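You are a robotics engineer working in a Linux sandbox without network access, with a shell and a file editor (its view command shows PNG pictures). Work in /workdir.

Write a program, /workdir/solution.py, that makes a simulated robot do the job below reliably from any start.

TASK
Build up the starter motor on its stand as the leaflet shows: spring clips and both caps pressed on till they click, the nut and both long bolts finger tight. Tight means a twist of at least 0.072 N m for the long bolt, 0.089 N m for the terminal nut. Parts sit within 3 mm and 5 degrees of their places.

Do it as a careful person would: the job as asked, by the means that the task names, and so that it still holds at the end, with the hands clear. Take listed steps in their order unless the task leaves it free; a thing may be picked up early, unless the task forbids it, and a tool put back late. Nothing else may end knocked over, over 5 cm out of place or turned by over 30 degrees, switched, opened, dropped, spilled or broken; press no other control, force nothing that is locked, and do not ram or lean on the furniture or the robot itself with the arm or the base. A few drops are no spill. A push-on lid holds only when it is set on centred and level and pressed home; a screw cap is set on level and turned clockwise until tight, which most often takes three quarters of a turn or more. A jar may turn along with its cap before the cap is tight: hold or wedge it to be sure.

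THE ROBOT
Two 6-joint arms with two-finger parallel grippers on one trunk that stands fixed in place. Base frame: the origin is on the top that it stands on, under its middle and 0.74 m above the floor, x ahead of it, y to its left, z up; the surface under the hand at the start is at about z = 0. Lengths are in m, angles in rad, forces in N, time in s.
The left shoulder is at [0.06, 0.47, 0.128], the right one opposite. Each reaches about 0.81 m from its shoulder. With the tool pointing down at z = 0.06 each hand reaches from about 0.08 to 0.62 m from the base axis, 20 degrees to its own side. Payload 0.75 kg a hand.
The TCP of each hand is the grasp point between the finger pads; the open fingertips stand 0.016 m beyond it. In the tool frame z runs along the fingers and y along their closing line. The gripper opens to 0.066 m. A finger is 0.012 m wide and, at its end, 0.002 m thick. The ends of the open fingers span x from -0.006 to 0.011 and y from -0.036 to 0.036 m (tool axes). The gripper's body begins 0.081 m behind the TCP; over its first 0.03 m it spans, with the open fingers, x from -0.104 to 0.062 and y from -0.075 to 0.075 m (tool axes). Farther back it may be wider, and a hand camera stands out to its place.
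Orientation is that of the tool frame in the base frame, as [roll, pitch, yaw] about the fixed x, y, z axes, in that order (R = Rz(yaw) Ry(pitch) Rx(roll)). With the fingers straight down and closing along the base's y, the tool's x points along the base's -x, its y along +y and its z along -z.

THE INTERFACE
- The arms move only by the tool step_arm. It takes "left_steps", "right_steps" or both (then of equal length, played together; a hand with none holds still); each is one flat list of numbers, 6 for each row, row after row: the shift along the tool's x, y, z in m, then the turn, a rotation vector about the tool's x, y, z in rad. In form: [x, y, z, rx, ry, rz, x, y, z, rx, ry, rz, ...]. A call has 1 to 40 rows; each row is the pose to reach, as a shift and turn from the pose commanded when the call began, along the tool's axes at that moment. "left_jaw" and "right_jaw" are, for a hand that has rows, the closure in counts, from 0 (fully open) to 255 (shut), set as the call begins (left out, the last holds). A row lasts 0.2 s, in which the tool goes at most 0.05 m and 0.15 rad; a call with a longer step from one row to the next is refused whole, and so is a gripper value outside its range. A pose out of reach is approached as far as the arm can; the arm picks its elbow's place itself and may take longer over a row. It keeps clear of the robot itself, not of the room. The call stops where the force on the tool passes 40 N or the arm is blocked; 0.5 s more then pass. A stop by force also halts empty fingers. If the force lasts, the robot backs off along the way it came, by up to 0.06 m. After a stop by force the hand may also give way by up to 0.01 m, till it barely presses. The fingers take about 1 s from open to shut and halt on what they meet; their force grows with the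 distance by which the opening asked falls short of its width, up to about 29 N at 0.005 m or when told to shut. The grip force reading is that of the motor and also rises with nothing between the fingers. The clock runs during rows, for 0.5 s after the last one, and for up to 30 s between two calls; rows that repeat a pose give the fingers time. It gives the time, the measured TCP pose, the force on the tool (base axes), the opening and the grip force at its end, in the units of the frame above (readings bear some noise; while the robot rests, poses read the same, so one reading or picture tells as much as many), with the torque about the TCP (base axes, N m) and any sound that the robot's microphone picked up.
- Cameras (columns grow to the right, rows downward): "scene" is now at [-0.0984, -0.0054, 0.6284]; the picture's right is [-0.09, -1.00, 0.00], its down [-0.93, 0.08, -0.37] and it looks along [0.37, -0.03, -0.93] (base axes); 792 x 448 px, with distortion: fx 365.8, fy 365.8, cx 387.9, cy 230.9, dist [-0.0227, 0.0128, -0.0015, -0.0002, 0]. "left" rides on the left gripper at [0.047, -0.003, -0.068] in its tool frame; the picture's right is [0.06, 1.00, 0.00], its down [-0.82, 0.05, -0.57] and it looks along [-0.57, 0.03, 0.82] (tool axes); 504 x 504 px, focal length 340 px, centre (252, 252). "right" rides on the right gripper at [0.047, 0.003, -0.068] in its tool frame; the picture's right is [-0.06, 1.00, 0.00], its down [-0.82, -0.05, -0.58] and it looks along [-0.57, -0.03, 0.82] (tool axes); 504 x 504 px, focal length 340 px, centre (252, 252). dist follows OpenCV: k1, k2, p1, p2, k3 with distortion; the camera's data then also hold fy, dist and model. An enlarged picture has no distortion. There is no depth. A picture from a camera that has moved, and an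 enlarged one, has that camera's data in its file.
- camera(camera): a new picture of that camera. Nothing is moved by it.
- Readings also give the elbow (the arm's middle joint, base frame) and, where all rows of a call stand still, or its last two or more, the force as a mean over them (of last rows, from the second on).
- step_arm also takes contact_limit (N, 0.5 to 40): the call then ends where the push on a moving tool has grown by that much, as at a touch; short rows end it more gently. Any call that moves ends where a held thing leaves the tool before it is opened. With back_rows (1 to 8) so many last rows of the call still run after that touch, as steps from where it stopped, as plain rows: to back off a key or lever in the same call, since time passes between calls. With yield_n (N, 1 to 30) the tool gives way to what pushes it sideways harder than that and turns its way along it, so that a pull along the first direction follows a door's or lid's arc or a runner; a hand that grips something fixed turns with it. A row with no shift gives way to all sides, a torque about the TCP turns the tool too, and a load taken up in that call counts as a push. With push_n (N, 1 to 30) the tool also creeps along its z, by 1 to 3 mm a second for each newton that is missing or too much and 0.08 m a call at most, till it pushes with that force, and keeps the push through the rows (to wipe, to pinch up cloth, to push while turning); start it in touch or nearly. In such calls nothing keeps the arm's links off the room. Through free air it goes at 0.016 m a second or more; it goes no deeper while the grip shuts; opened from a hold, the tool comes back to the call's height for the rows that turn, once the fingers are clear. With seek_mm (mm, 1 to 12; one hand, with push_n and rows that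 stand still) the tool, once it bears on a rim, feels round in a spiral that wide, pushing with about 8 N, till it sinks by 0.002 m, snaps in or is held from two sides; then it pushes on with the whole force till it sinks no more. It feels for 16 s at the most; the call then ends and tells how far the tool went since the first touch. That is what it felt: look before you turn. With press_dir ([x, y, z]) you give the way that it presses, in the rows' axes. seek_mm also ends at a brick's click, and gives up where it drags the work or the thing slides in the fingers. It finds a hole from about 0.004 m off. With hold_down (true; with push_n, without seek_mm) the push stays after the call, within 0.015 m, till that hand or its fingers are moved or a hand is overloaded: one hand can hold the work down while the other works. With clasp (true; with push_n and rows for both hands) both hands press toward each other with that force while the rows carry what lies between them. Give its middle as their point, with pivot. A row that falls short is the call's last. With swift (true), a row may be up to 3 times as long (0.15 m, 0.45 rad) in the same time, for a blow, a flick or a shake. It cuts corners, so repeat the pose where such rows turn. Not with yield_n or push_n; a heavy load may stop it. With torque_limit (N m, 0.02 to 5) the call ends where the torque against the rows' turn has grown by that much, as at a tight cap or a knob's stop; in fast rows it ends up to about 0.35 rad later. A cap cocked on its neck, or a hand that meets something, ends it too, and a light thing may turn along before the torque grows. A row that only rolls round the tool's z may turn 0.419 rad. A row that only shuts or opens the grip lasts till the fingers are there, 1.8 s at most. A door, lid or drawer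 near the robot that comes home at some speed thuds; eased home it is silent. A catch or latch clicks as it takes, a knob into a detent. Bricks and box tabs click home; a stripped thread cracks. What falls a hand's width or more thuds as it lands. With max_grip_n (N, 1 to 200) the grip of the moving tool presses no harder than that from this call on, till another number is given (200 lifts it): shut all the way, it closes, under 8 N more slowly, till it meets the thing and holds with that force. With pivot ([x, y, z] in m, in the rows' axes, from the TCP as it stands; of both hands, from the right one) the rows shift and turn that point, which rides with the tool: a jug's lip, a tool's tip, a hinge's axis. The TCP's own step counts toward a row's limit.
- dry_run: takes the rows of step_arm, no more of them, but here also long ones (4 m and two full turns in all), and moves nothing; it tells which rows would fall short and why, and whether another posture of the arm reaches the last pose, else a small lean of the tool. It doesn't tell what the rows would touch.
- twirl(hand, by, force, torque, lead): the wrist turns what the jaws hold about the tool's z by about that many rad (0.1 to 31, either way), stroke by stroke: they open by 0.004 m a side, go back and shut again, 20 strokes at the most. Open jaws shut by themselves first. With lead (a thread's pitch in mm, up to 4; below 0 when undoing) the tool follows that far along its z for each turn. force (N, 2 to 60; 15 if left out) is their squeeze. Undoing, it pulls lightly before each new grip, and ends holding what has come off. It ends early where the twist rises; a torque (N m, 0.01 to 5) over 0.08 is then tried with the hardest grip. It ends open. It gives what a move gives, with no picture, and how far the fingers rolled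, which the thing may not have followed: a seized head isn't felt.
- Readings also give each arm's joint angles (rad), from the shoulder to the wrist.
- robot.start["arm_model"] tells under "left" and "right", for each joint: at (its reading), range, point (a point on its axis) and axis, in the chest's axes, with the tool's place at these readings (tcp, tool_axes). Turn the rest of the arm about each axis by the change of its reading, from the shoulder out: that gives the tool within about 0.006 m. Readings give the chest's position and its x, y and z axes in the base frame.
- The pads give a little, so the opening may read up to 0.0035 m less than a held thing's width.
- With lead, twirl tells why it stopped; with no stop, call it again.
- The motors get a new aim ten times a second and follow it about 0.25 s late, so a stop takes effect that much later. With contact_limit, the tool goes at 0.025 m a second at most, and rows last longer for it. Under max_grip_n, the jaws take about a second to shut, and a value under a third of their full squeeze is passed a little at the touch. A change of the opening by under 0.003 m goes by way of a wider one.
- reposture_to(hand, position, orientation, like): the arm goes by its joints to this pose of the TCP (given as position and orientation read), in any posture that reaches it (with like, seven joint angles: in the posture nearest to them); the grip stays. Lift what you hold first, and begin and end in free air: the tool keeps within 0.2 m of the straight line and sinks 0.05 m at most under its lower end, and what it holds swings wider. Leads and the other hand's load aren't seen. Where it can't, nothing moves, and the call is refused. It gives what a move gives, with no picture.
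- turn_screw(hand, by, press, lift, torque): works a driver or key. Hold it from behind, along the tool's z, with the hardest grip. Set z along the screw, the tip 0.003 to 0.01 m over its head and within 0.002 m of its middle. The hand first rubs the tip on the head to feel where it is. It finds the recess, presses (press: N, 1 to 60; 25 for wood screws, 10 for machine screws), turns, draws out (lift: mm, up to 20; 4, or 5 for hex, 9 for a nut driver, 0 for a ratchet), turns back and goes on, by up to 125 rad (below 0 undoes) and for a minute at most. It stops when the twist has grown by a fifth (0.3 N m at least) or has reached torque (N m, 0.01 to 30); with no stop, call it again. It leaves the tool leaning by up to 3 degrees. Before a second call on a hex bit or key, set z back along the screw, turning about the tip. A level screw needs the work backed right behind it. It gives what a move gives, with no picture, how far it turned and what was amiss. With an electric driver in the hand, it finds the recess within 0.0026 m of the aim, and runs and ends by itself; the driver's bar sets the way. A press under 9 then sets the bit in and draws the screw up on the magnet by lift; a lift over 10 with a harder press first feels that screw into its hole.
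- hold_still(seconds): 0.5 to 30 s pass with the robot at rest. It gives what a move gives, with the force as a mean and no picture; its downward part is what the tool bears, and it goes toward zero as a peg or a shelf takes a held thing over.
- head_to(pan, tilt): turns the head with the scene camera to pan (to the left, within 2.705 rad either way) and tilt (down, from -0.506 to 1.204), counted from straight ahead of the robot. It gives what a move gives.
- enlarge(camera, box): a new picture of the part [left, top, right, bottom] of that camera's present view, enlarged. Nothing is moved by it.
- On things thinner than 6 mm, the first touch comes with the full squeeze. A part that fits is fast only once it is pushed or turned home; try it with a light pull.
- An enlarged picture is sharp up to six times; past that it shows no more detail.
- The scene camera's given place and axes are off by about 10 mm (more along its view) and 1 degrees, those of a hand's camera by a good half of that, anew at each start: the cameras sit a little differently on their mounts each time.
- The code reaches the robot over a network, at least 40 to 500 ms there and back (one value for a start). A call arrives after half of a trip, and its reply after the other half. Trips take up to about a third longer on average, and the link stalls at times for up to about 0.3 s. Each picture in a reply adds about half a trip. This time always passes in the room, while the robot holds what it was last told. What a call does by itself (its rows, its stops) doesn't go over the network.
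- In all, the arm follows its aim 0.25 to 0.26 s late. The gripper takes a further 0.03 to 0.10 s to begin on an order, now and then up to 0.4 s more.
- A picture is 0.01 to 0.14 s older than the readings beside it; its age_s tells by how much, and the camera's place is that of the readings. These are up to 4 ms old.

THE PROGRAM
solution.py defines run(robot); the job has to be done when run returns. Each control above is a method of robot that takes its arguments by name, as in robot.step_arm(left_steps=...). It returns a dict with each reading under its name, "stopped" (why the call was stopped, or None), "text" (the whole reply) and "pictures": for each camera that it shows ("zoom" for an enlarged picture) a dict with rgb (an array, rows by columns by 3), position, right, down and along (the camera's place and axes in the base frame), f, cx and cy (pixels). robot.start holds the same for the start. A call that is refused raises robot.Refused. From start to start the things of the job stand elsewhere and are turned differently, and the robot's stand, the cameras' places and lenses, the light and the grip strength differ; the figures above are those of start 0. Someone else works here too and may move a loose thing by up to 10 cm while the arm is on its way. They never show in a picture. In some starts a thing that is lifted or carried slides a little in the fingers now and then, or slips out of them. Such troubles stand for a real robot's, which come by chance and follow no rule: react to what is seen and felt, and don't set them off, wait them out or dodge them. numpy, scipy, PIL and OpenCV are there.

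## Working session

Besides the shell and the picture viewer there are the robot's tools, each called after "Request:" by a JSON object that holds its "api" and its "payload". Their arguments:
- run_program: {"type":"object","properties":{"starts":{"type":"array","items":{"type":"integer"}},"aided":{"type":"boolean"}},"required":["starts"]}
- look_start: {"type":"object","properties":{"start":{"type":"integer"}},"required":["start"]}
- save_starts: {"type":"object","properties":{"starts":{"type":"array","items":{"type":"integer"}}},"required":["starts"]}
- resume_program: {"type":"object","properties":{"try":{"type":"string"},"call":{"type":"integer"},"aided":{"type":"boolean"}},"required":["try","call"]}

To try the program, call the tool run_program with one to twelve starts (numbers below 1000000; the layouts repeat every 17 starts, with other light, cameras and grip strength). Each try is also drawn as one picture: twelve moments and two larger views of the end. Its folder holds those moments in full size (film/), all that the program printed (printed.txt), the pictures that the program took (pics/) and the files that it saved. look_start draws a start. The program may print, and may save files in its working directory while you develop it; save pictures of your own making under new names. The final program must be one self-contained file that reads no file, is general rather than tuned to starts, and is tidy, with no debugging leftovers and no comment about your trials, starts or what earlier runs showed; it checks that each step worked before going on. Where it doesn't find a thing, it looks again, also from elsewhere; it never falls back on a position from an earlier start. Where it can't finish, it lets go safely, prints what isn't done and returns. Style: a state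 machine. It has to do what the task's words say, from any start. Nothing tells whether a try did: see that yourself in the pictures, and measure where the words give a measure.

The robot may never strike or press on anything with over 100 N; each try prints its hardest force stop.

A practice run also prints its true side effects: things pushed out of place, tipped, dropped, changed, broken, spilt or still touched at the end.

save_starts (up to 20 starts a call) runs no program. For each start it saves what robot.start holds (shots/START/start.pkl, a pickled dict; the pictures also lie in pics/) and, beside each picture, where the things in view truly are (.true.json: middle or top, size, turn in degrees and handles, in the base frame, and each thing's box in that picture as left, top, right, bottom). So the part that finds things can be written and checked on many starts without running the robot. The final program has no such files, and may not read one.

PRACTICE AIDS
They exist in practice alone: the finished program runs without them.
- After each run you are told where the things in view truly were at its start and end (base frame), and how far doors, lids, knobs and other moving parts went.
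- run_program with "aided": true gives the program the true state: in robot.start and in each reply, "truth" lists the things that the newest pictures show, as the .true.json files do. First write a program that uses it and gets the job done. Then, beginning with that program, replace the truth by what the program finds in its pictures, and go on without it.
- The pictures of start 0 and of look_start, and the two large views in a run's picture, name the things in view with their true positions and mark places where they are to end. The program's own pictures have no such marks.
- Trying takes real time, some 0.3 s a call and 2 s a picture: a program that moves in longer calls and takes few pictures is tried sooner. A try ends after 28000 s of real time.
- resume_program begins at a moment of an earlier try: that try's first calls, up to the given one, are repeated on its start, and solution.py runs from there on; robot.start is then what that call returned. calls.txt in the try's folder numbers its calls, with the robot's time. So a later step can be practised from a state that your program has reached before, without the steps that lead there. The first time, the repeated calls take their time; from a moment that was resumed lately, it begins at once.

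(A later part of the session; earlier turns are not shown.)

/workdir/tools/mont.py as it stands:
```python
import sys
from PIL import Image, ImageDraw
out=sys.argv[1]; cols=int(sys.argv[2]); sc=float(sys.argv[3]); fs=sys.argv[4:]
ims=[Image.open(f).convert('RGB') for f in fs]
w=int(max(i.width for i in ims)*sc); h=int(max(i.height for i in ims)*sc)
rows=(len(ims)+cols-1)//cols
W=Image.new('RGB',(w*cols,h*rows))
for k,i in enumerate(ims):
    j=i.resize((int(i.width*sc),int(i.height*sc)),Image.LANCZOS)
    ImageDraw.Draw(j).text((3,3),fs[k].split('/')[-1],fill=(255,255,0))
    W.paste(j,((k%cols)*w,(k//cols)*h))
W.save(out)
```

```bash
cd /workdir; cat > tools/dev0.py <<'E'
import numpy as np, cv2, pickle, time
from scipy.spatial.transform import Rotation as Ro
np.set_printoptions(precision=4,suppress=True,linewidth=200)
LOG=[]
class Rec:
    def __init__(s,robot): s.r=robot; s.start=robot.start; s.n=0; s.tag=''; s.Refused=robot.Refused; s.keep('start',{},robot.start)
    def keep(s,name,k,r):
        e={a:b for a,b in r.items() if a!='pictures'}
        e['pictures']={c:{a:b for a,b in p.items() if a!='rgb'} for c,p in r.get('pictures',{}).items()}
        LOG.append(dict(n=s.n,call=name,args=k,reply=e,tag=s.tag,wall=time.time()))
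    def __getattr__(s,name):
        def f(**k):
            s.n+=1
            r=getattr(s.r,name)(**k); s.keep(name,k,r); return r
        return f
def dump(): pickle.dump(LOG,open('log.pkl','wb'))
def Rdown(yaw=0,pitch=0): return (Ro.from_euler('z',yaw)*Ro.from_euler('y',pitch)*Ro.from_euler('xyz',[np.pi,0,np.pi])).as_matrix()
class Arm:
    def __init__(s,robot,h):
        s.r=robot;s.h=h;s.last=robot.start
        s.cp,s.cR=s.pose()
    def pose(s):
        return np.array(s.last[s.h+'_position']),Ro.from_euler('xyz',s.last[s.h+'_orientation']).as_matrix()
    def go(s,p,R=None,step=0.04,hold=0,**k):
        R=s.cR if R is None else R
        d=s.cR.T@(np.array(p)-s.cp); w=Ro.from_matrix(s.cR.T@R).as_rotvec()
        n=int(max(1,np.ceil(np.linalg.norm(d)/step),np.ceil(np.linalg.norm(w)/0.14)))
        rows=[np.r_[d,w]*min(1,(i+1)/n) for i in range(n+hold)]
        s.last=s.r.step_arm(**{s.h+'_steps':[float(x) for x in np.ravel(rows)]},**k)
        s.cp,s.cR=np.array(p,float),R
        LOG[-1]['cmd']=(s.h,s.cp.copy(),s.cR.copy())
        if s.last['stopped']: print('stopped',s.last['stopped'],p)
        return s.last
    def look(s,P,dist,yaw,pitch=0,zoom=None):
        R=Rdown(yaw,pitch); al=R@np.array([-0.57,0,0.82]); cam=np.array(P)-al*dist
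        s.go(cam-R@np.array([0.047,0,-0.068]),R,hold=3)
        s.r.camera(camera=s.h)
def proj(p,P):
    d=np.array(P)-p['position']; z=d@p['along']
    return p['cx']+p['f']*(d@p['right'])/z, p['cy']+p['f']*(d@p['down'])/z
def run(robot):
    try: main(Rec(robot))
    finally: dump()
E
cat tools/dev0.py - > solution.py <<'E'
def main(robot):
    r=robot.head_to(pan=0.0,tilt=1.2)
    r=robot.camera(camera='scene'); p=r['pictures']['scene']
    S=np.array([0.185,0.0,0.06])
    for P in [(0.19,0,0.05),(0.18,-0.02,0.0),(0.26,-0.253,0.13),(0.26,-0.33,0.08),(0.243,0.191,0.02),(0.335,0.28,0.01),(0.116,0.132,0.03),(0.167,0.28,0.0),(0.035,0.256,0.02),(0.022,0.072,0),(0.11,-0.13,0),(0.04,-0.26,0),(0.15,-0.24,0),(0.13,-0.38,0)]:
        u,v=proj(p,P)
        robot.enlarge(camera='scene',box=[int(u-66),int(v-37),int(u+66),int(v+37)])
    for h,sg in (('right',1),('left',-1)):
        A=Arm(robot,h)
        A.go([0.2,-0.15*sg,0.3],Rdown())
        for yaw,pitch,dist in [(0,0,0.26),(0,0.35,0.22),(0,0,0.19),(sg*0.8,0,0.2),(sg*1.57,0,0.2),(sg*1.57,-0.4,0.22),(sg*1.57,0.5,0.22),(sg*2.3,0.3,0.22),(sg*1.0,0.3,0.22),(-sg*0.7,0.3,0.22)]:
            A.look(S,dist,yaw,pitch)
            robot.enlarge(camera=h,box=[152,152,352,352])
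        A.go([0.2,-0.1*sg,0.3],Rdown(0))
        robot.camera(camera='scene')
        A.go([0.25,-0.4*sg,0.3],Rdown(0))
E
```

```text
(no output)
```

Request:
{"api": "run_program", "payload": {"starts": [0], "aided": true}}

```text
start 0: the program ran to its end; ended at 68 s after 84 calls; force stops 1, the hardest at 43 N; side effects: none; picture: runs/005_start0/film.png
truly, at the start (base frame, m): drive pinion middle [0.243, 0.191, 0.022], turned -69.0 degrees; round centre plate middle [0.335, 0.28, 0.01], turned -79.0 degrees; field housing middle [0.116, 0.132, 0.032], turned -91.0 degrees; small armature middle [0.26, -0.253, 0.093], turned -90.0 degrees; strapped brush holder middle [0.167, 0.291, 0.008], turned -85.0 degrees; thrust collar middle [0.022, 0.072, 0.004], turned -88.0 degrees; eared end cover middle [0.035, 0.256, 0.023], turned -110.0 degrees; copper brush middle [0.143, -0.151, 0.008], turned -113.0 degrees; copper brush middle [0.138, -0.26, 0.008], turned -110.0 degrees; copper brush middle [0.075, -0.157, 0.008], turned -90.0 degrees; copper brush middle [0.133, -0.201, 0.008], turned -96.0 degrees; spring clip middle [0.076, -0.092, 0.012], turned -66.0 degrees; spring clip middle [0.182, -0.267, 0.012], turned -106.0 degrees; spring clip middle [0.058, -0.285, 0.012], turned -76.0 degrees; spring clip middle [0.174, -0.393, 0.012], turned -103.0 degrees; long bolt middle [0.26, -0.31, 0.063], turned -90.0 degrees
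truly, at the end (base frame, m): drive pinion middle [0.243, 0.191, 0.022], turned -69.0 degrees; round centre plate middle [0.335, 0.28, 0.01], turned -79.0 degrees; field housing middle [0.116, 0.132, 0.032], turned -91.0 degrees; small armature middle [0.26, -0.253, 0.093], turned -90.0 degrees; strapped brush holder middle [0.167, 0.291, 0.008], turned -85.0 degrees; thrust collar middle [0.022, 0.072, 0.004], turned -88.0 degrees; eared end cover middle [0.035, 0.256, 0.023], turned -110.0 degrees; copper brush middle [0.143, -0.151, 0.008], turned -113.0 degrees; copper brush middle [0.138, -0.26, 0.008], turned -110.0 degrees; copper brush middle [0.075, -0.157, 0.008], turned -90.0 degrees; copper brush middle [0.133, -0.201, 0.008], turned -96.0 degrees; spring clip middle [0.076, -0.092, 0.012], turned -66.0 degrees; spring clip middle [0.182, -0.267, 0.012], turned -106.0 degrees; spring clip middle [0.058, -0.285, 0.012], turned -76.0 degrees; spring clip middle [0.174, -0.393, 0.012], turned -103.0 degrees; long bolt middle [0.26, -0.31, 0.063], turned -90.0 degrees
stopped stopped in row 7 (right hand): the force on the tool passed its limit at 43 N (the readings are from after the stop); the commanded pose is now the measured one [ 0.1849 -0.067   0.156 ]
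```

```bash
cd /workdir; d=$(ls -d runs/* | tail -1); ls $d $d/pics | grep -v json | tr '\n' ' '; python3 tools/mont.py /tmp/a.png 4 0.8 $(ls $d/pics/*right.png | tail -10) $(ls $d/pics/*left.png | tail -10 | head -2)
```

```text
runs/005_start0: calls.txt film film.png log.pkl pics printed.txt solution.py  runs/005_start0/pics: 000_left.png 000_right.png 000_scene.png 002_scene.png 003_zoom.png 004_zoom.png 005_zoom.png 006_zoom.png 007_zoom.png 008_zoom.png 009_zoom.png 010_zoom.png 011_zoom.png 012_zoom.png 013_zoom.png 014_zoom.png 015_zoom.png 016_zoom.png 020_right.png 021_zoom.png 023_right.png 024_zoom.png 026_right.png 027_zoom.png 030_right.png 031_zoom.png 033_right.png 034_zoom.png 036_right.png 037_zoom.png 040_right.png 041_zoom.png 043_right.png 044_zoom.png 047_right.png 048_zoom.png 050_right.png 051_zoom.png 054_scene.png 059_left.png 060_zoom.png 062_left.png 063_zoom.png 065_left.png 066_zoom.png 069_left.png 070_zoom.png 072_left.png 073_zoom.png 075_left.png 076_zoom.png 079_left.png 080_zoom.png 082_left.png 083_zoom.png 086_left.png 087_zoom.png 089_left.png 090_zoom.png 093_scene.png 
```

View /tmp/a.png

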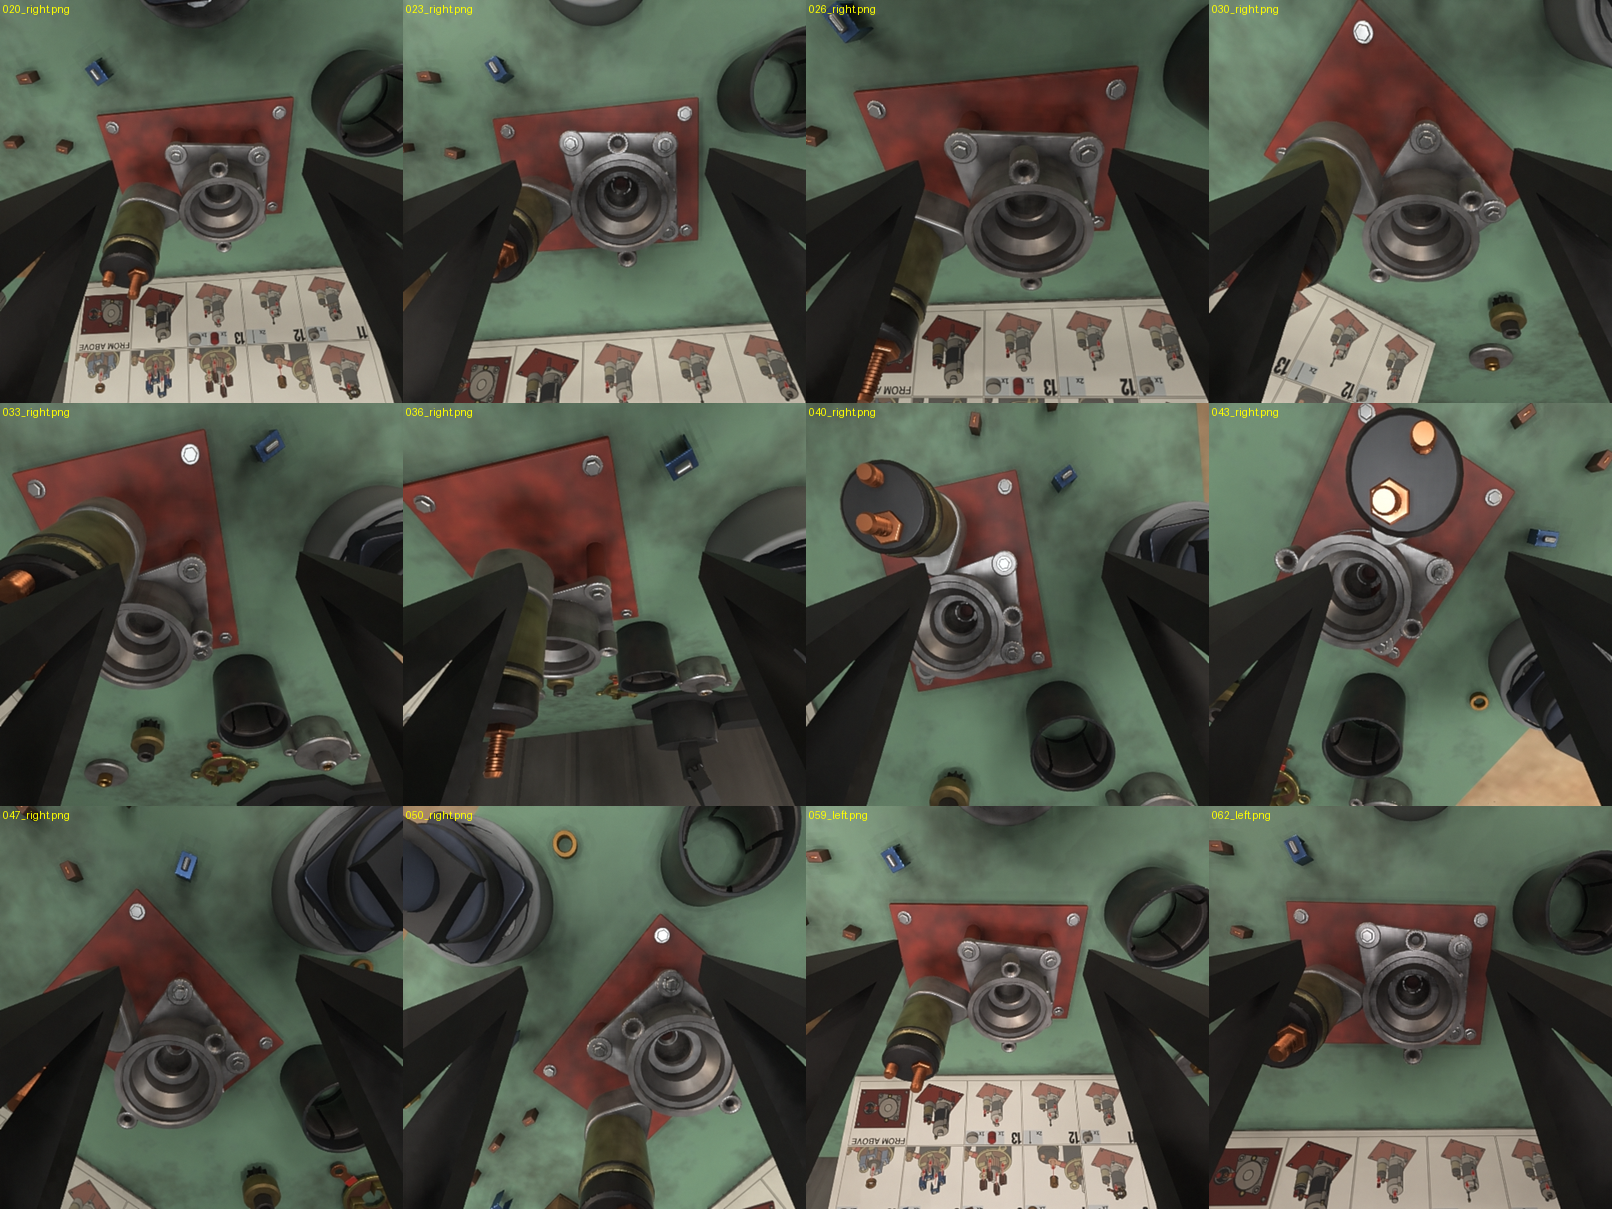

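```bash
cd /workdir; d=runs/005_start0/pics; python3 tools/mont.py /tmp/a.png 3 1 $d/{021,024,027,031,037,041}_zoom.png;  python3 tools/mont.py /tmp/b.png 2 1 $d/{054,093}_scene.png $d/{003,004,005,008}_zoom.png
```

```text
(no output)
```

View /tmp/a.png

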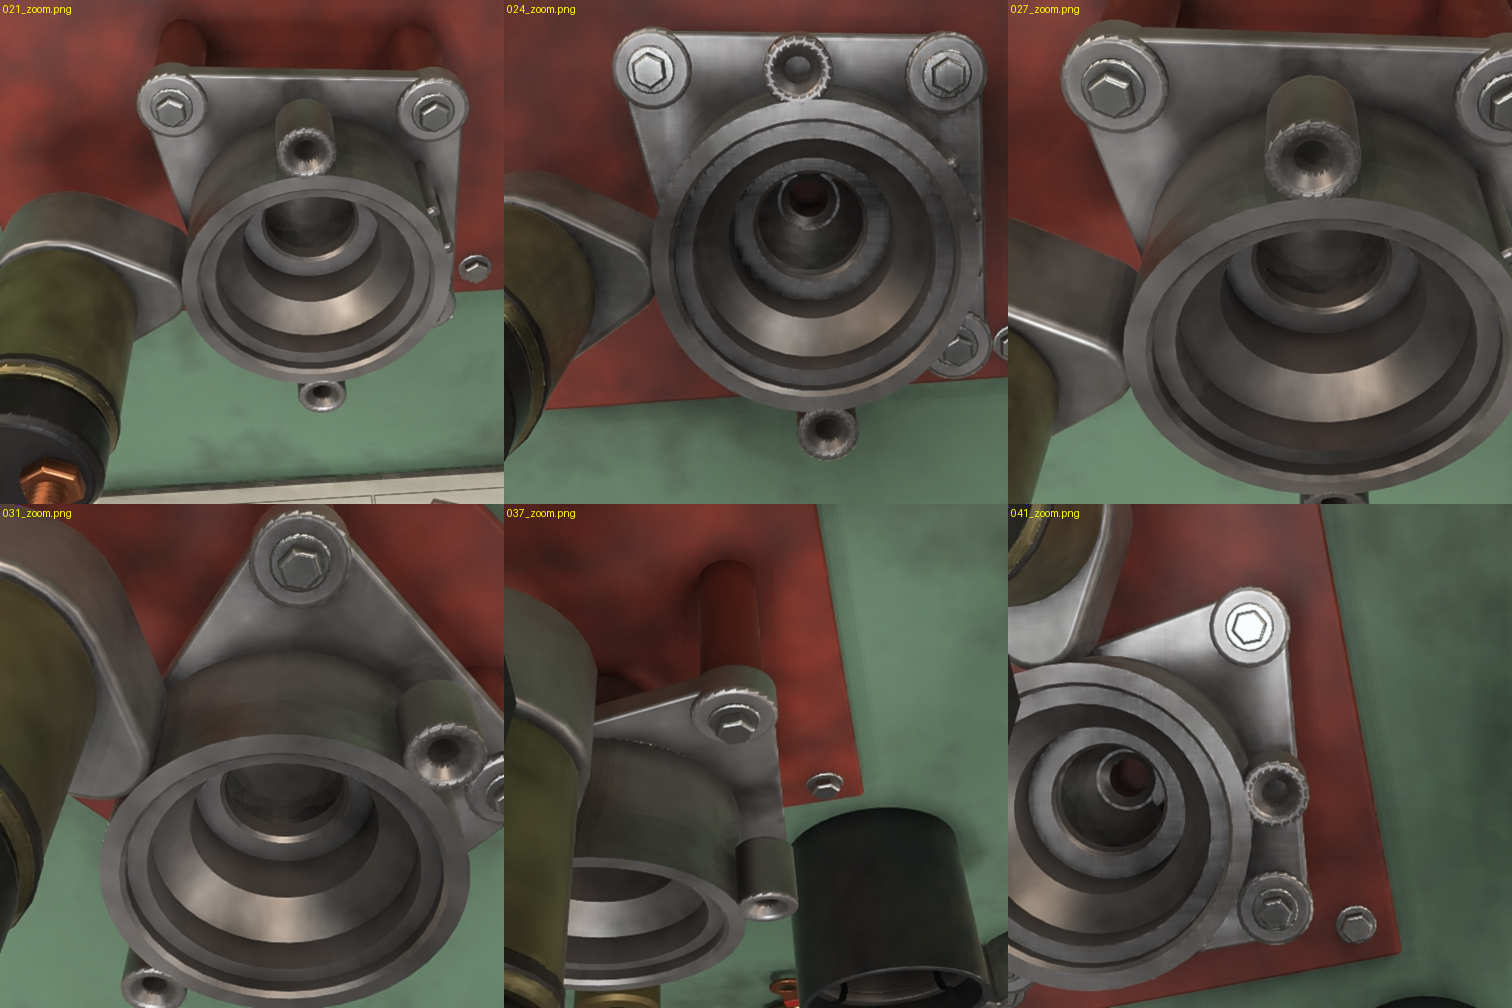

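View /tmp/b.png

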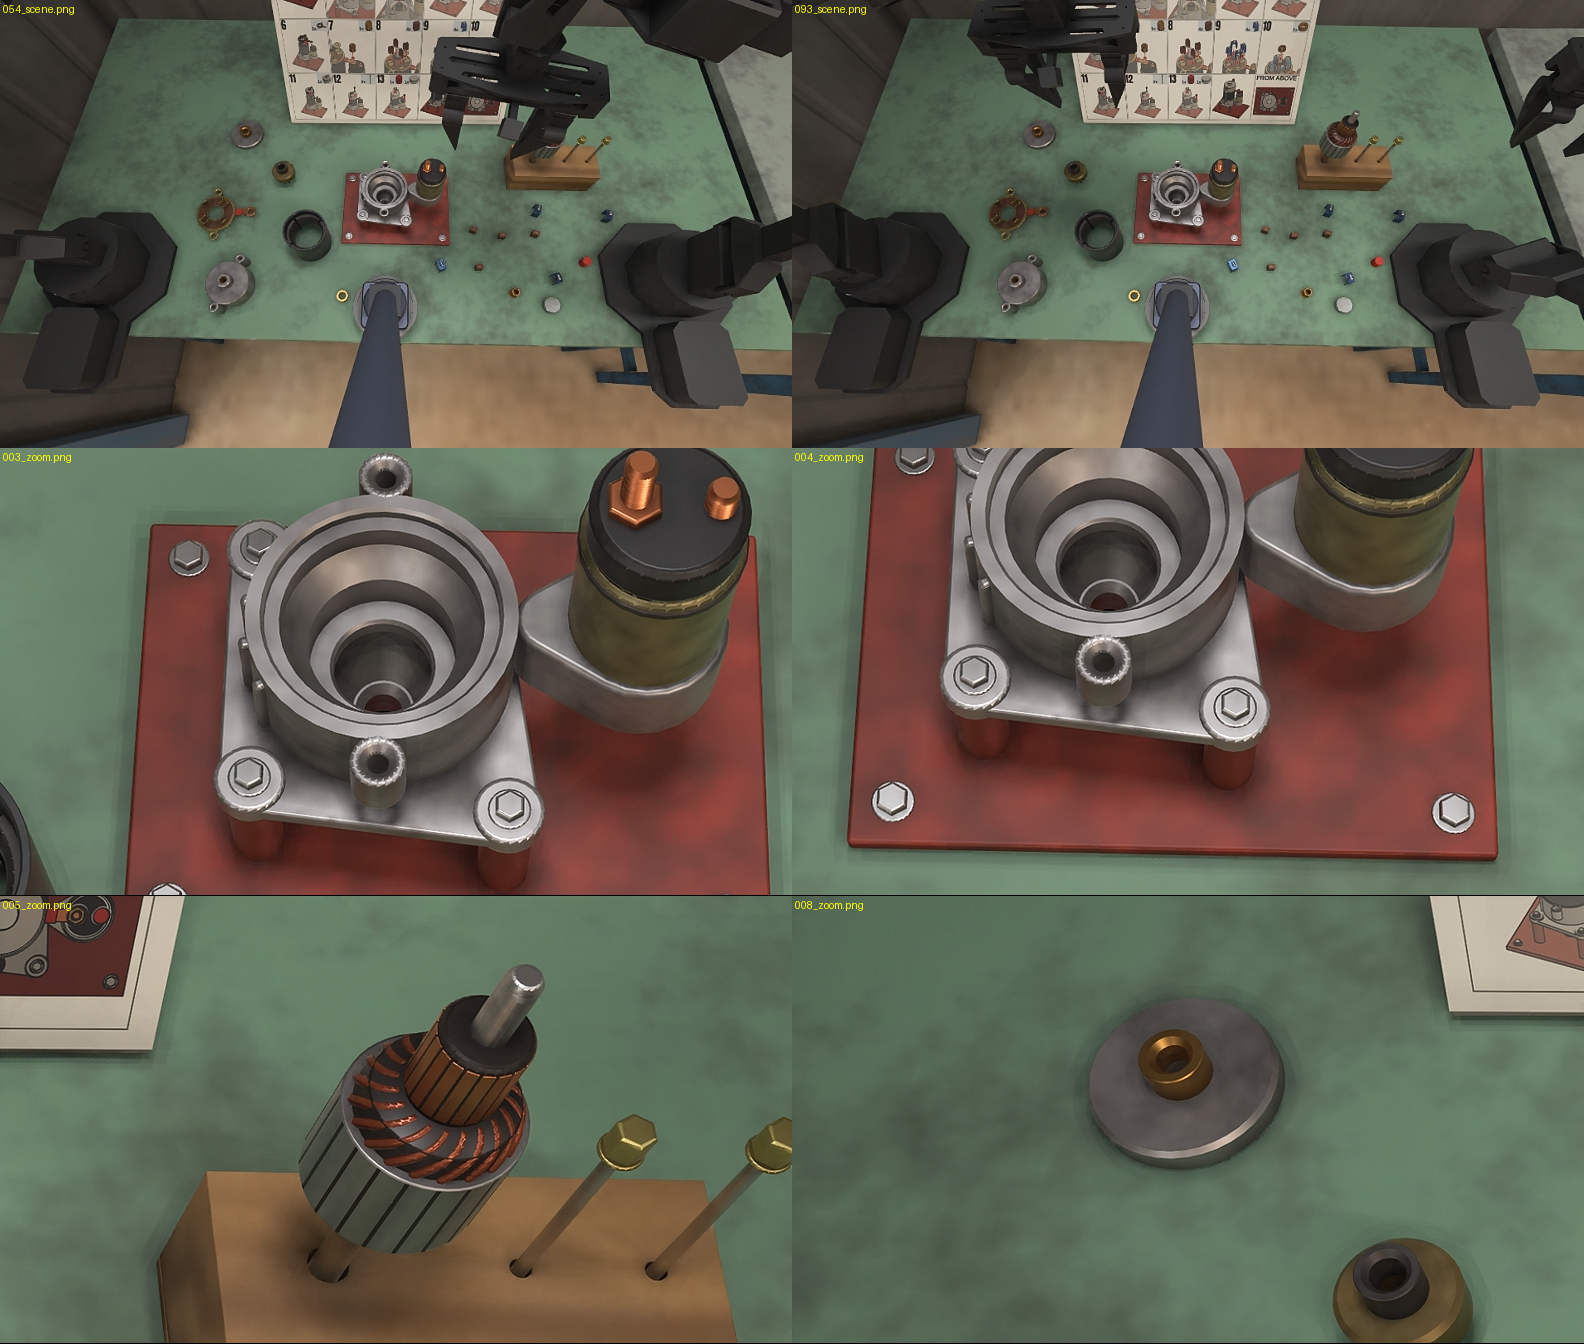

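```bash
cd /workdir; cat > tools/data.py <<'E'
import pickle,glob,json,os,numpy as np,cv2
np.set_printoptions(precision=4,suppress=True,linewidth=200)
def rundir(n): return glob.glob(f'/workdir/runs/{int(n):03d}_*')[0]
def load(n):
    """list of log entries; entries with a picture get 'file','num','cam'"""
    d=n if isinstance(n,str) else rundir(n)
    L=pickle.load(open(d+'/log.pkl','rb'))
    fs=sorted([f for f in glob.glob(d+'/pics/*.png') if not os.path.basename(f).startswith('000')],key=lambda f:int(os.path.basename(f).split('_')[0]))
    E=[e for e in L if e['call'] in('camera','enlarge')]
    if len(E)!=len(fs): print('mismatch',len(E),len(fs))
    for e,f in zip(E[::-1],fs[::-1]):
        e['file']=f; e['num']=int(os.path.basename(f).split('_')[0]); e['cam']=e['args']['camera']
    return L
def pic(e):
    p=dict(list(e['reply']['pictures'].values())[0]); p['rgb']=cv2.imread(e['file'])[:,:,::-1].copy(); return p
E
cat > t1.py <<'E'
import sys; sys.path.insert(0,'tools')
from data import *
from scipy.optimize import least_squares
from scipy.spatial.transform import Rotation as Ro
L=load(5); E={e['num']:e for e in L if 'num' in e}
def m(x,y,i,j): return ((x-403*i)/0.8,(y-403*j)/0.8)
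O={3:dict(B3=(188,107),F3=(260,92),H2=(386,28),F1=(248,324),F2=(510,357),H1=(378,313),S1=(643,16),S2=(724,43)),
4:dict(B1=(100,350),B2=(663,362),F1=(181,224),F2=(444,255),H1=(312,211)),
5:dict(AT=(526,80),LB=(636,236)),8:dict(PT=(378,154),PI=(597,374)),
54:dict(CO=(342,295),B4=(443,179)),
21:dict(F2=(168,109),F1=(435,113),H1=(306,152),H2=(322,395),B3=(476,270)),
24:dict(F2=(142,71),F1=(444,75),H1=(294,69),H2=(324,433),F3=(455,351)),
31:dict(F2=(298,66),H1=(447,251),H2=(153,483)),
37:dict(F2=(232,225),H1=(264,402),B1=(321,281)),
41:dict(F2=(242,123),H1=(269,290),F1=(267,405),B1=(348,421)),
20:dict(B2=m(112,127,0,0),B1=m(280,111,0,0),S1=m(134,292,0,0),S2=m(109,277,0,0)),
23:dict(B2=m(507,131,1,0),B1=m(685,113,1,0)),
30:dict(B2=m(1363,32,3,0),PT=m(1494,364,3,0),PI=m(1513,334,3,0)),
33:dict(B4=m(36,489,0,1),B2=m(190,454,0,1),B1=m(226,637,0,1),F2=m(192,568,0,1),H1=m(202,640,0,1),PT=m(107,781,0,1),PI=m(150,757,0,1)),
36:dict(B4=m(423,503,1,1),B2=m(593,465,1,1),S1=m(493,775,1,1)),
40:dict(B2=m(1005,486,2,1),S2=m(866,472,2,1),S1=m(866,521,2,1)),
43:dict(S2=m(1423,434,3,1),S1=m(1384,500,3,1),B2=m(1494,497,3,1),B4=m(1366,412,3,1),H1=m(1412,629,3,1),H2=m(1286,560,3,1),F2=m(1442,572,3,1),CO=m(1479,703,3,1))}
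del O[54]['B4']
K=dict(AT=(.26,-.253,.182),LB=(.26,-.31,.121),PT=(.335,.28,.019),PI=(.243,.191,.043),CO=(.022,.072,.007))
grp={3:0,4:0,5:0,8:0,54:0,20:1,21:1,23:2,24:2,30:3,31:3,33:4,36:5,37:5,40:6,41:6,43:7}
names=sorted({k for o in O.values() for k in o if k not in K})
def cam(n,x):
    p=list(E[n]['reply']['pictures'].values())[0]; d=x[3*len(names)+6*grp[n]:][:6]
    return p,Ro.from_rotvec(d[3:]).as_matrix()@np.c_[p['right'],p['down'],p['along']],p['position']+d[:3]
def res(x):
    r=[]
    for n,o in O.items():
        p,R,c=cam(n,x)
        for k,uv in o.items():
            P=np.array(K[k]) if k in K else x[3*names.index(k):][:3]
            q=R.T@(P-c); r+=[(p['cx']+p['f']*q[0]/q[2]-uv[0])/2,(p['cy']+p['f']*q[1]/q[2]-uv[1])/2]
    d=x[3*len(names):].reshape(-1,6)
    return np.r_[r,(d/[.02,.02,.02,.1,.1,.1]).ravel()]
x=np.r_[np.tile([.19,0,.05],len(names)),np.zeros(48)]
s=least_squares(res,x,loss='soft_l1'); x=s.x
for i,k in enumerate(names): print(k,x[3*i:3*i+3]*1e3)
print(np.abs(s.fun).max(),s.fun.std())
for d in x[3*len(names):].reshape(-1,6): print(d[:3]*1e3,np.degrees(d[3:]))
pickle.dump({n:cam(n,x)[1:] for n in O},open('/tmp/cams5.pkl','wb'))
E
python3 t1.py
```

```text
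B1 [128.1942  67.299    5.109 ]
B2 [128.4937 -97.7389   4.2155]
B3 [242.2326  67.3522   5.9409]
B4 [243.3241 -97.1421   1.3232]
F1 [150.2939  41.3998  50.1266]
F2 [141.9828 -31.7292  51.8918]
F3 [222.4969  41.2862  52.4951]
H1 [143.0249   4.8889  78.1061]
H2 [230.3172   4.7561  77.4166]
S1 [188.2342 -58.0629 156.1017]
S2 [188.6185 -79.4286 143.1416]
2.6119631045641114 0.45817996966101043
[ 12.8798  -6.7806 -14.4252] [-0.0121  1.1101  1.3435]
[-1.6677  2.1395 -5.6458] [-0.0334 -1.1037 -1.8933]
[-1.012   0.9659 -7.032 ] [-0.7895 -0.9777 -2.189 ]
[-1.1153 -2.0726 -6.469 ] [ 0.431 -1.417 -1.788]
[ 0.5858 -2.0532 -6.36  ] [ 0.214  -1.4195 -2.0721]
[ 3.7575 -0.6263 -7.9907] [ 0.0415  0.0364 -0.9672]
[ 1.5127  1.9554 -6.1202] [-0.7338 -1.7689 -1.9347]
[ 3.406   2.0588 -4.6786] [-0.0313 -1.4197 -1.5786]
```

```bash
mkdir -p /workdir/src; cd /workdir; cat > src/10_geom.py <<'E'
import cv2
import numpy as np
from scipy.spatial.transform import Rotation


# ---------------------------------------------------------------- poses (lengths in mm)

def pose(at=(0, 0, 0), turn=(0, 0, 0)):
    """A 4 x 4 pose from a place and a rotation vector."""
    T = np.eye(4)
    T[:3, :3] = cv2.Rodrigues(np.array(turn, float))[0]
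    T[:3, 3] = at
    return T


def flat(x, y, z=0.0, yaw=0.0):
    return pose((x, y, z), (0, 0, yaw))


def inv(T):
    U = np.eye(4)
    U[:3, :3] = T[:3, :3].T
    U[:3, 3] = -T[:3, :3].T @ T[:3, 3]
    return U


def apply(T, points):
    return np.asarray(points, float) @ T[:3, :3].T + T[:3, 3]


def rotvec(R):
    return Rotation.from_matrix(R[:3, :3]).as_rotvec()


def twist(T):
    return np.r_[T[:3, 3], rotvec(T)]


def yaw_of(T):
    return float(np.arctan2(T[1, 0] - T[0, 1], T[0, 0] + T[1, 1]))


def tilt_of(T):
    return float(np.arccos(min(1.0, abs(T[2, 2]))))


def wrap(angle, period=2 * np.pi):
    return (angle + period / 2) % period - period / 2


def spread(*sizes):
    """A pose covariance from three lengths (mm) and three angles (degrees)."""
    return np.diag(np.r_[sizes[:3], np.radians(sizes[3:])] ** 2)


def carry_over(T):
    """Maps a small shift and turn of frame B into frame A, where T is B as seen from A."""
    R, (x, y, z) = T[:3, :3], T[:3, 3]
    A = np.zeros((6, 6))
    A[:3, :3] = A[3:, 3:] = R
    A[:3, 3:] = np.array([[0, -z, y], [z, 0, -x], [-y, x, 0]]) @ R
    return A

E
cat > src/20_shape.py <<'E'

# ---------------------------------------------------------------- shapes

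class Shape:
    """The edges of a thing, for finding it, and its solids, for telling what it hides."""

    def __init__(self, spacing=1.5):
        self.spacing = spacing
        self.points, self.tangents, self.names = np.zeros((0, 3)), np.zeros((0, 3)), []
        self.walls, self.tubes, self.blocks = [], [], []
        self.name = ""

    def _count(self, length, least):
        return max(least, int(length / self.spacing))

    def _add(self, points, tangents):
        self.points = np.vstack([self.points, points])
        self.tangents = np.vstack([self.tangents, tangents])
        self.names += [self.name] * len(points)

    def ring(self, r, z, at=(0, 0)):
        n = self._count(2 * np.pi * r, 16)
        a = (np.arange(n) + 0.5) * 2 * np.pi / n
        c, s, o = np.cos(a), np.sin(a), np.zeros(n)
        self._add(np.c_[at[0] + r * c, at[1] + r * s, z + o], np.c_[-s, c, o])

    def line(self, a, b):
        a, b = np.array(a, float), np.array(b, float)
        length = np.linalg.norm(b - a)
        n = self._count(length, 2)
        self._add(a + np.outer((np.arange(n) + 0.7) / (n + 0.4), b - a), np.tile((b - a) / length, (n, 1)))

    def tube(self, r, z0, z1, bore=0.0, at=(0, 0), outline=True):
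        self.tubes.append((at[0], at[1], z0, z1, bore, r))
        if outline:
            n = self._count(z1 - z0, 2)
            self.walls += [(at[0], at[1], z0 + (z1 - z0) * (i + 0.7) / (n + 0.4), r) for i in range(n)]

    def hull(self, corners):
        self.blocks.append(np.unique(ConvexHull(corners).equations.round(6), axis=0))

    def prism(self, corners, z0, z1, edges="tbs"):
        """A convex upright prism; edges names which of its top, bottom and side edges show."""
        corners = [tuple(c) for c in corners]
        self.hull([c + (z,) for c in corners for z in (z0, z1)])
        for a, b in zip(corners, corners[1:] + corners[:1]):
            if "t" in edges:
                self.line(a + (z1,), b + (z1,))
            if "b" in edges:
                self.line(a + (z0,), b + (z0,))
            if "s" in edges:
                self.line(a + (z0,), a + (z1,))

    def box(self, x0, x1, y0, y1, z0, z1, edges="tbs", yaw=0.0):
        corners = apply(flat(0, 0, 0, yaw), [(x0, y0, 0), (x1, y0, 0), (x1, y1, 0), (x0, y1, 0)])
        self.prism(corners[:, :2], z0, z1, edges)

    def hexagon(self, flats, z0, z1, at=(0, 0), edges="tbs", yaw=0.0):
        a = yaw + np.arange(6) * np.pi / 3
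        self.prism(np.c_[np.cos(a), np.sin(a)] * flats / np.sqrt(3) + at, z0, z1, edges)

    def edges(self, eye):
        """Points and directions of all edges, with the outlines of round walls as seen from eye."""
        if not self.walls:
            return self.points, self.tangents
        w = np.array(self.walls)
        to_eye = eye[:2] - w[:, :2]
        aside = np.arccos(np.clip(w[:, 3] / np.linalg.norm(to_eye, axis=1), -1, 1))
        heading = np.arctan2(to_eye[:, 1], to_eye[:, 0])
        rims = [np.c_[w[:, 0] + w[:, 3] * np.cos(a), w[:, 1] + w[:, 3] * np.sin(a), w[:, 2]]
                for a in (heading - aside, heading + aside)]
        return np.vstack([self.points] + rims), np.vstack([self.tangents, np.tile((0, 0, 1.0), (2 * len(w), 1))])

    def hides(self, points, eye, grow=-0.05):
        """Which points lie behind this thing as seen from eye, with its solids grown by so much."""
        ray = eye - points
        length = np.linalg.norm(ray, axis=1)
        ray = ray / length[:, None]
        ray[np.abs(ray) < 1e-9] = 1e-9
        hidden = np.zeros(len(points), bool)
        if self.tubes:
            x, y, z0, z1, bore, r = np.array(self.tubes).T[:, :, None]
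            a, b = (z0 - grow - points[:, 2]) / ray[:, 2], (z1 + grow - points[:, 2]) / ray[:, 2]
            enter, leave = np.maximum(np.minimum(a, b), 0), np.minimum(np.maximum(a, b), length)
            dx, dy, level = points[:, 0] - x, points[:, 1] - y, ray[:, 0] ** 2 + ray[:, 1] ** 2
            nearest = -(dx * ray[:, 0] + dy * ray[:, 1]) / level
            miss = dx ** 2 + dy ** 2 - nearest ** 2 * level

            def within(radius):
                half = np.sqrt(np.maximum(radius ** 2 - miss, 0) / level)
                return np.maximum(np.minimum(nearest + half, leave) - np.maximum(nearest - half, enter), 0)
            hidden |= (within(r + grow) - within(np.maximum(bore - grow, 0) * (bore > 0)) > 0.05).any(0)
        for faces in self.blocks:
            rate = ray @ faces[:, :3].T
            rate[np.abs(rate) < 1e-9] = 1e-9
            t = (grow - faces[:, 3] - points @ faces[:, :3].T) / rate
            enter = np.maximum(np.where(rate < 0, t, -np.inf).max(1), 0)
            hidden |= np.minimum(np.where(rate > 0, t, np.inf).min(1), length) - enter > 0.05
        return hidden

E
sed -i 's/^from scipy.spatial.transform import Rotation/from scipy.spatial import ConvexHull\nfrom scipy.spatial.transform import Rotation/' src/10_geom.py
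cat > src/40_vision.py <<'E'

# ---------------------------------------------------------------- fitting shapes to pictures

class View:
    """One picture with its camera; T is the camera's pose in whatever frame the caller works in."""

    def __init__(self, picture, T=None):
        self.rgb = picture["rgb"]
        self.f, self.centre = float(picture["f"]), np.array([picture["cx"], picture["cy"]]) - 0.5
        self.size = np.array(self.rgb.shape[1::-1])
        self.T = T
        if T is None:
            self.T = np.eye(4)
            axes = np.c_[picture["right"], picture["down"], picture["along"]]
            self.T[:3, :3] = Rotation.from_matrix(axes).as_matrix()
            self.T[:3, 3] = 1000 * np.asarray(picture["position"])
        self.tone = cv2.GaussianBlur(np.log(self.rgb.astype(np.float32) + 24), (0, 0), 0.7)
        self.slopes = {}

    def project(self, points):
        c = apply(inv(self.T), points)
        return self.centre + self.f * c[..., :2] / np.maximum(c[..., 2:], 1.0)

    def on_level(self, pixel, z):
        """Where the ray through a pixel meets the level z."""
        ray = self.T[:3, :3] @ np.r_[(np.asarray(pixel) - self.centre) / self.f, 1.0]
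        return self.T[:3, 3] + ray * (z - self.T[2, 3]) / ray[2]

    def slope_maps(self, shrink):
        """How much each spot looks like an edge, for each of eight directions, in a shrunk picture."""
        if shrink not in self.slopes:
            size = tuple(int(n) // shrink for n in self.size)
            small = cv2.resize(self.tone[:size[1] * shrink, :size[0] * shrink], size, interpolation=cv2.INTER_AREA)
            gx, gy = (cv2.Sobel(small, cv2.CV_32F, d, 1 - d, scale=1 / 8) for d in (1, 0))
            maps = []
            for a in np.arange(8) * np.pi / 8:
                across = np.linalg.norm(gx * np.cos(a) + gy * np.sin(a), axis=2)
                along = np.linalg.norm(gy * np.cos(a) - gx * np.sin(a), axis=2)
                strength = np.maximum(across - 1.5 * along, 0)
                maps.append(cv2.GaussianBlur(strength / (strength + 0.04), (0, 0), 0.8))
            self.slopes[shrink] = np.array(maps, np.float32)
        return self.slopes[shrink]


class Trace:
    """The visible edge points of a shape in one view."""

    def __init__(self, view, shape, T, others=()):
        self.view = view
        eye = view.T[:3, 3]
        points, tangents = shape.edges(apply(inv(T), eye))
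        world = apply(T, points)
        pixels = view.project(world)
        keep = ((pixels > 3) & (pixels < view.size - 4)).all(1) & ((world - eye) @ view.T[:3, 2] > 15)
        index = np.flatnonzero(keep)
        index = index[~shape.hides(points[index], apply(inv(T), eye))]
        for other, U, grow in others:
            index = index[~other.hides(apply(inv(U), world[index]), apply(inv(U), eye), grow)]
        step = view.project(apply(T, points[index] + 0.1 * tangents[index])) - pixels[index]
        length = np.linalg.norm(step, axis=1)
        scale = view.f / np.linalg.norm(world[index] - eye, axis=1)
        plain = length > 0.025 * scale
        self.index, self.scale = index[plain], float(np.median(scale)) if len(index) else 1.0
        self.points, self.pixels = points[self.index], pixels[self.index]
        self.normals = (step[plain] / length[plain, None])[:, ::-1] * (1, -1)

    def search(self, reach):
        """Finds the picture's edges that cross each point's normal within reach pixels."""
        steps = np.arange(-int(reach) - 2, int(reach) + 3, dtype=float)
        along = self.normals[:, ::-1] * (1, -1)
        grid = self.pixels[:, None] + steps[:, None] * self.normals[:, None]
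        bands = [cv2.remap(self.view.tone, (grid + d * along[:, None]).astype(np.float32), None,
                           cv2.INTER_LINEAR, borderMode=cv2.BORDER_REPLICATE) for d in (-1.5, 0, 1.5)]
        profile = sum(bands) / 3
        across = np.linalg.norm(profile[:, 2:] - profile[:, :-2], axis=2) / 2
        aslant = np.linalg.norm(bands[2] - bands[0], axis=2)[:, 2:-2] / 3
        left, mid, right = across[:, :-2], across[:, 1:-1], across[:, 2:]
        strength = np.where((mid > left) & (mid >= right), np.maximum(mid - aslant - 0.006, 0), 0)
        offsets = steps[2:-2] + 0.5 * (left - right) / np.minimum(left - 2 * mid + right, -1e-9)
        best = np.argsort(-strength, axis=1)[:, :5]
        strength = np.take_along_axis(strength, best, 1)
        self.offsets = np.where(strength > 0, np.take_along_axis(offsets, best, 1), 0)
        self.weights = strength / (strength + 0.03)

    def pull(self, T, blur):
        """Each point's distance to its likely edge, that match's weight, and how the pose moves it."""
        M = inv(self.view.T) @ T
        c = apply(M, self.points)
        moved = ((self.view.centre + self.view.f * c[:, :2] / c[:, 2:] - self.pixels) * self.normals).sum(1)
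        gaps = self.offsets - moved[:, None]
        likely = self.weights * np.exp(-0.5 * (gaps / blur) ** 2)
        total = likely.sum(1)
        push = np.c_[self.normals, -(self.normals * c[:, :2]).sum(1) / c[:, 2]] * self.view.f / c[:, 2:] @ M[:3, :3]
        return ((likely * gaps).sum(1) / (total + 1e-9), total ** 2 / (total + 0.1) / np.maximum(total, 1),
                np.c_[push, np.cross(self.points, push)], likely.max(1))


class Fit:
    """A pose found in pictures: score is the share of its edges that show, count their number."""

    def __init__(self, T, cov, score, count):
        self.T, self.cov, self.score, self.count = T, cov, score, count


def refine(views, shape, T, prior, cov, others=(), reaches=(6, 3, 2)):
    """Draws the shape's edges onto the pictures' edges, from T on, within what the prior pose allows."""
    firmness = np.linalg.inv(cov)
    for reach in reaches:
        traces = [t for t in (Trace(view, shape, T, others) for view in views) if len(t.index) >= 6]
        if not traces:
            return Fit(prior, cov, 0.0, 0)
        for trace in traces:
            trace.search(reach + 1)
        for blur in np.linspace(reach * 0.6, max(reach * 0.3, 0.8), 5):
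            H, g, shown = firmness.copy(), -firmness @ twist(inv(prior) @ T), []
            for trace in traces:
                gap, weight, J, best = trace.pull(T, blur)
                weight = weight / (0.5 * blur) ** 2 / max(2.0, len(gap) / 60)
                H += J.T @ (J * weight[:, None])
                g += J.T @ (weight * gap)
                shown.append(best)
            step = np.linalg.solve(H, g)
            T = T @ pose(step[:3], step[3:])
    shown = np.concatenate(shown)
    return Fit(T, np.linalg.inv(H), float(shown.mean()), len(shown))


def slide(view, shape, T, radius, others=(), count=3):
    """Slides the shape's picture about within radius pixels; gives the best (score, shift) pairs."""
    trace = Trace(view, shape, T, others)
    if len(trace.index) < 6:
        return []
    shrink = int(np.clip(radius / 14, 1, 4))
    n = int(radius / shrink) + 1
    maps = view.slope_maps(shrink)
    some = np.linspace(0, len(trace.index) - 1, min(len(trace.index), 400)).astype(int)
    way = np.round(np.arctan2(trace.normals[some, 1], trace.normals[some, 0]) * 8 / np.pi).astype(int) % 8
    x, y = np.round((trace.pixels[some] + 0.5) / shrink - 0.5).astype(int).T
    steps = np.arange(-n, n + 1)
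    rows, columns = np.clip(y[:, None] + steps, 0, maps.shape[1] - 1), np.clip(x[:, None] + steps, 0, maps.shape[2] - 1)
    score = maps[way[:, None, None], rows[:, :, None], columns[:, None, :]].mean(0)
    peaks = np.argwhere(score >= cv2.dilate(score, np.ones((5, 5), np.uint8)))
    peaks = peaks[np.argsort(-score[tuple(peaks.T)])[:count]]
    return [(float(score[i, j]), shrink * np.array([steps[j], steps[i]], float)) for i, j in peaks]


def locate(views, shape, prior, cov, others=(), seeds=None, tries=3):
    """Searches round the prior pose (or round each seed) and refines the likeliest places."""
    view, middle = views[0], shape.points.mean(0)
    found = []
    for seed in seeds or [prior]:
        at = view.project(apply(seed, middle))
        J = np.array([(view.project(apply(seed @ pose(d[:3], d[3:]), middle)) - at) * 1e3 for d in np.eye(6) * 1e-3]).T
        blur = J @ cov @ J.T + np.eye(2)
        radius = min(3 * np.sqrt(np.linalg.eigvalsh(blur)[-1]), 160)
        for score, shift in slide(view, shape, seed, radius, others, tries):
            step = cov @ J.T @ np.linalg.solve(blur, shift)
            odd = shift @ np.linalg.solve(blur, shift)
            found.append((score / (1 + odd / 60), seed @ pose(step[:3], step[3:])))
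    found.sort(key=lambda pair: -pair[0])
    fits = [refine(views, shape, T, prior, cov, others) for _, T in found[:tries]]
    return max(fits, key=lambda fit: fit.score, default=Fit(prior, cov, 0.0, 0))

E
cat > tools/lib.py <<'E'
"""offline access to the sources"""
import glob,sys
sys.path.insert(0,'/workdir/tools')
from data import *
for _f in sorted(glob.glob('/workdir/src/[0-8]*.py')):
    exec(compile(open(_f).read(),_f,'exec'))
def overlay(view,items,sc=1,crop=None,label=None):
    im=cv2.resize(view.rgb[:,:,::-1],None,fx=sc,fy=sc,interpolation=cv2.INTER_CUBIC).copy()
    cols=[(0,255,255),(255,0,255),(255,255,0),(0,255,0),(0,128,255)]
    allp=[]
    for k,it in enumerate(items):
        sh,T=it[:2]; t=Trace(view,sh,T,it[2] if len(it)>2 else ())
        for p in t.pixels:
            q=(p+0.5)*sc-0.5; x,y=int(round(q[0])),int(round(q[1])); im[y:y+1+(sc>1.9),x:x+1+(sc>1.9)]=cols[k%5]
        allp.append(t.pixels)
    if crop is not None:
        c=(np.vstack(allp[:1]).mean(0)*sc).astype(int) if len(allp[0]) else np.array(im.shape[1::-1])//2
        x=int(np.clip(c[0]-crop//2,0,max(0,im.shape[1]-crop))); y=int(np.clip(c[1]-crop//2,0,max(0,im.shape[0]-crop))); im=im[y:y+crop,x:x+crop].copy()
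    if label: cv2.putText(im,str(label),(3,14),0,0.45,(255,255,255),1)
    return im
def sheet(ims,cols,out='/tmp/a.png'):
    h=max(i.shape[0] for i in ims); w=max(i.shape[1] for i in ims); rows=(len(ims)+cols-1)//cols
    W=np.zeros((h*rows,w*cols,3),np.uint8)
    for k,i in enumerate(ims): W[(k//cols)*h:(k//cols)*h+i.shape[0],(k%cols)*w:(k%cols)*w+i.shape[1]]=i
    cv2.imwrite(out,W)
def tw(T): 
    t=twist(T); return np.r_[t[:3],np.degrees(t[3:])].round(2)
E
cat > t2.py <<'E'
import sys; sys.path.insert(0,'tools')
from lib import *
# rough triangulation of ring radius/height from the clicked views: draw height/radius grid on a view
L=load(5); E={e['num']:e for e in L if 'num' in e}; C=pickle.load(open('/tmp/cams5.pkl','rb'))
def view(n):
    T=np.eye(4); T[:3,:3]=C[n][0]; T[:3,3]=C[n][1]*1e3; return View(pic(E[n]),T)
from scipy.optimize import least_squares
def ringfit(obs,at=(186.7,4.8)):
    def res(x):
        r=[]
        for n,px in obs:
            P=view(n).on_level(px,x[1]); r.append(np.hypot(P[0]-at[0],P[1]-at[1])-x[0])
        return r
    s=least_squares(res,[30,70]); return s.x.round(1),np.abs(s.fun).max().round(2)
print('rim out',ringfit([(3,(383,47)),(3,(380,299)),(3,(518,172)),(3,(246,172)),(21,(316,177)),(21,(316,381)),(21,(183,280))]))
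print('rim in',ringfit([(3,(383,60)),(3,(380,281)),(3,(504,172)),(3,(260,172)),(21,(316,189)),(21,(316,372))]))
print('ledge in',ringfit([(3,(383,84)),(3,(381,264)),(3,(486,172)),(3,(280,172)),(21,(316,349))]))
print('cone top',ringfit([(3,(383,96)),(21,(316,333)),(24,(310,358))]))
print('floor out',ringfit([(3,(383,152)),(3,(311,218)),(3,(455,218)),(21,(312,277)),(24,(306,300))]))
print('floor in',ringfit([(3,(383,173)),(3,(331,218)),(3,(435,218)),(21,(312,258)),(24,(306,277))]))
print('sol top',ringfit([(3,(668,128)),(3,(751,62)),(3,(587,62))],at=(187.8,-66)))
for z in (0,3): print([ (view(n).on_level(p,z)[:2]-(186.7,4.8)).round(1) for n,p in [(3,(152,77)),(3,(756,88)),(4,(57,398)),(4,(705,408))]])
E
python3 t2.py
```

```text
rim out (array([37.2, 78. ]), np.float64(2.59))
rim in (array([33.2, 78.2]), np.float64(1.49))
ledge in (array([27.9, 73.9]), np.float64(0.77))
cone top (array([27.9, 66.9]), np.float64(0.67))
floor out (array([20.4, 47.6]), np.float64(0.8))
floor in (array([14.7, 45.1]), np.float64(0.61))
sol top (array([ 20.4, 138.9]), np.float64(0.4))
[array([68.9, 75.2]), array([  69.4, -115.9]), array([-72. ,  74.9]), array([ -70.7, -115.9])]
[array([67.3, 74.8]), array([  67.8, -115.4]), array([-73. ,  74.4]), array([ -71.7, -115.3])]
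```

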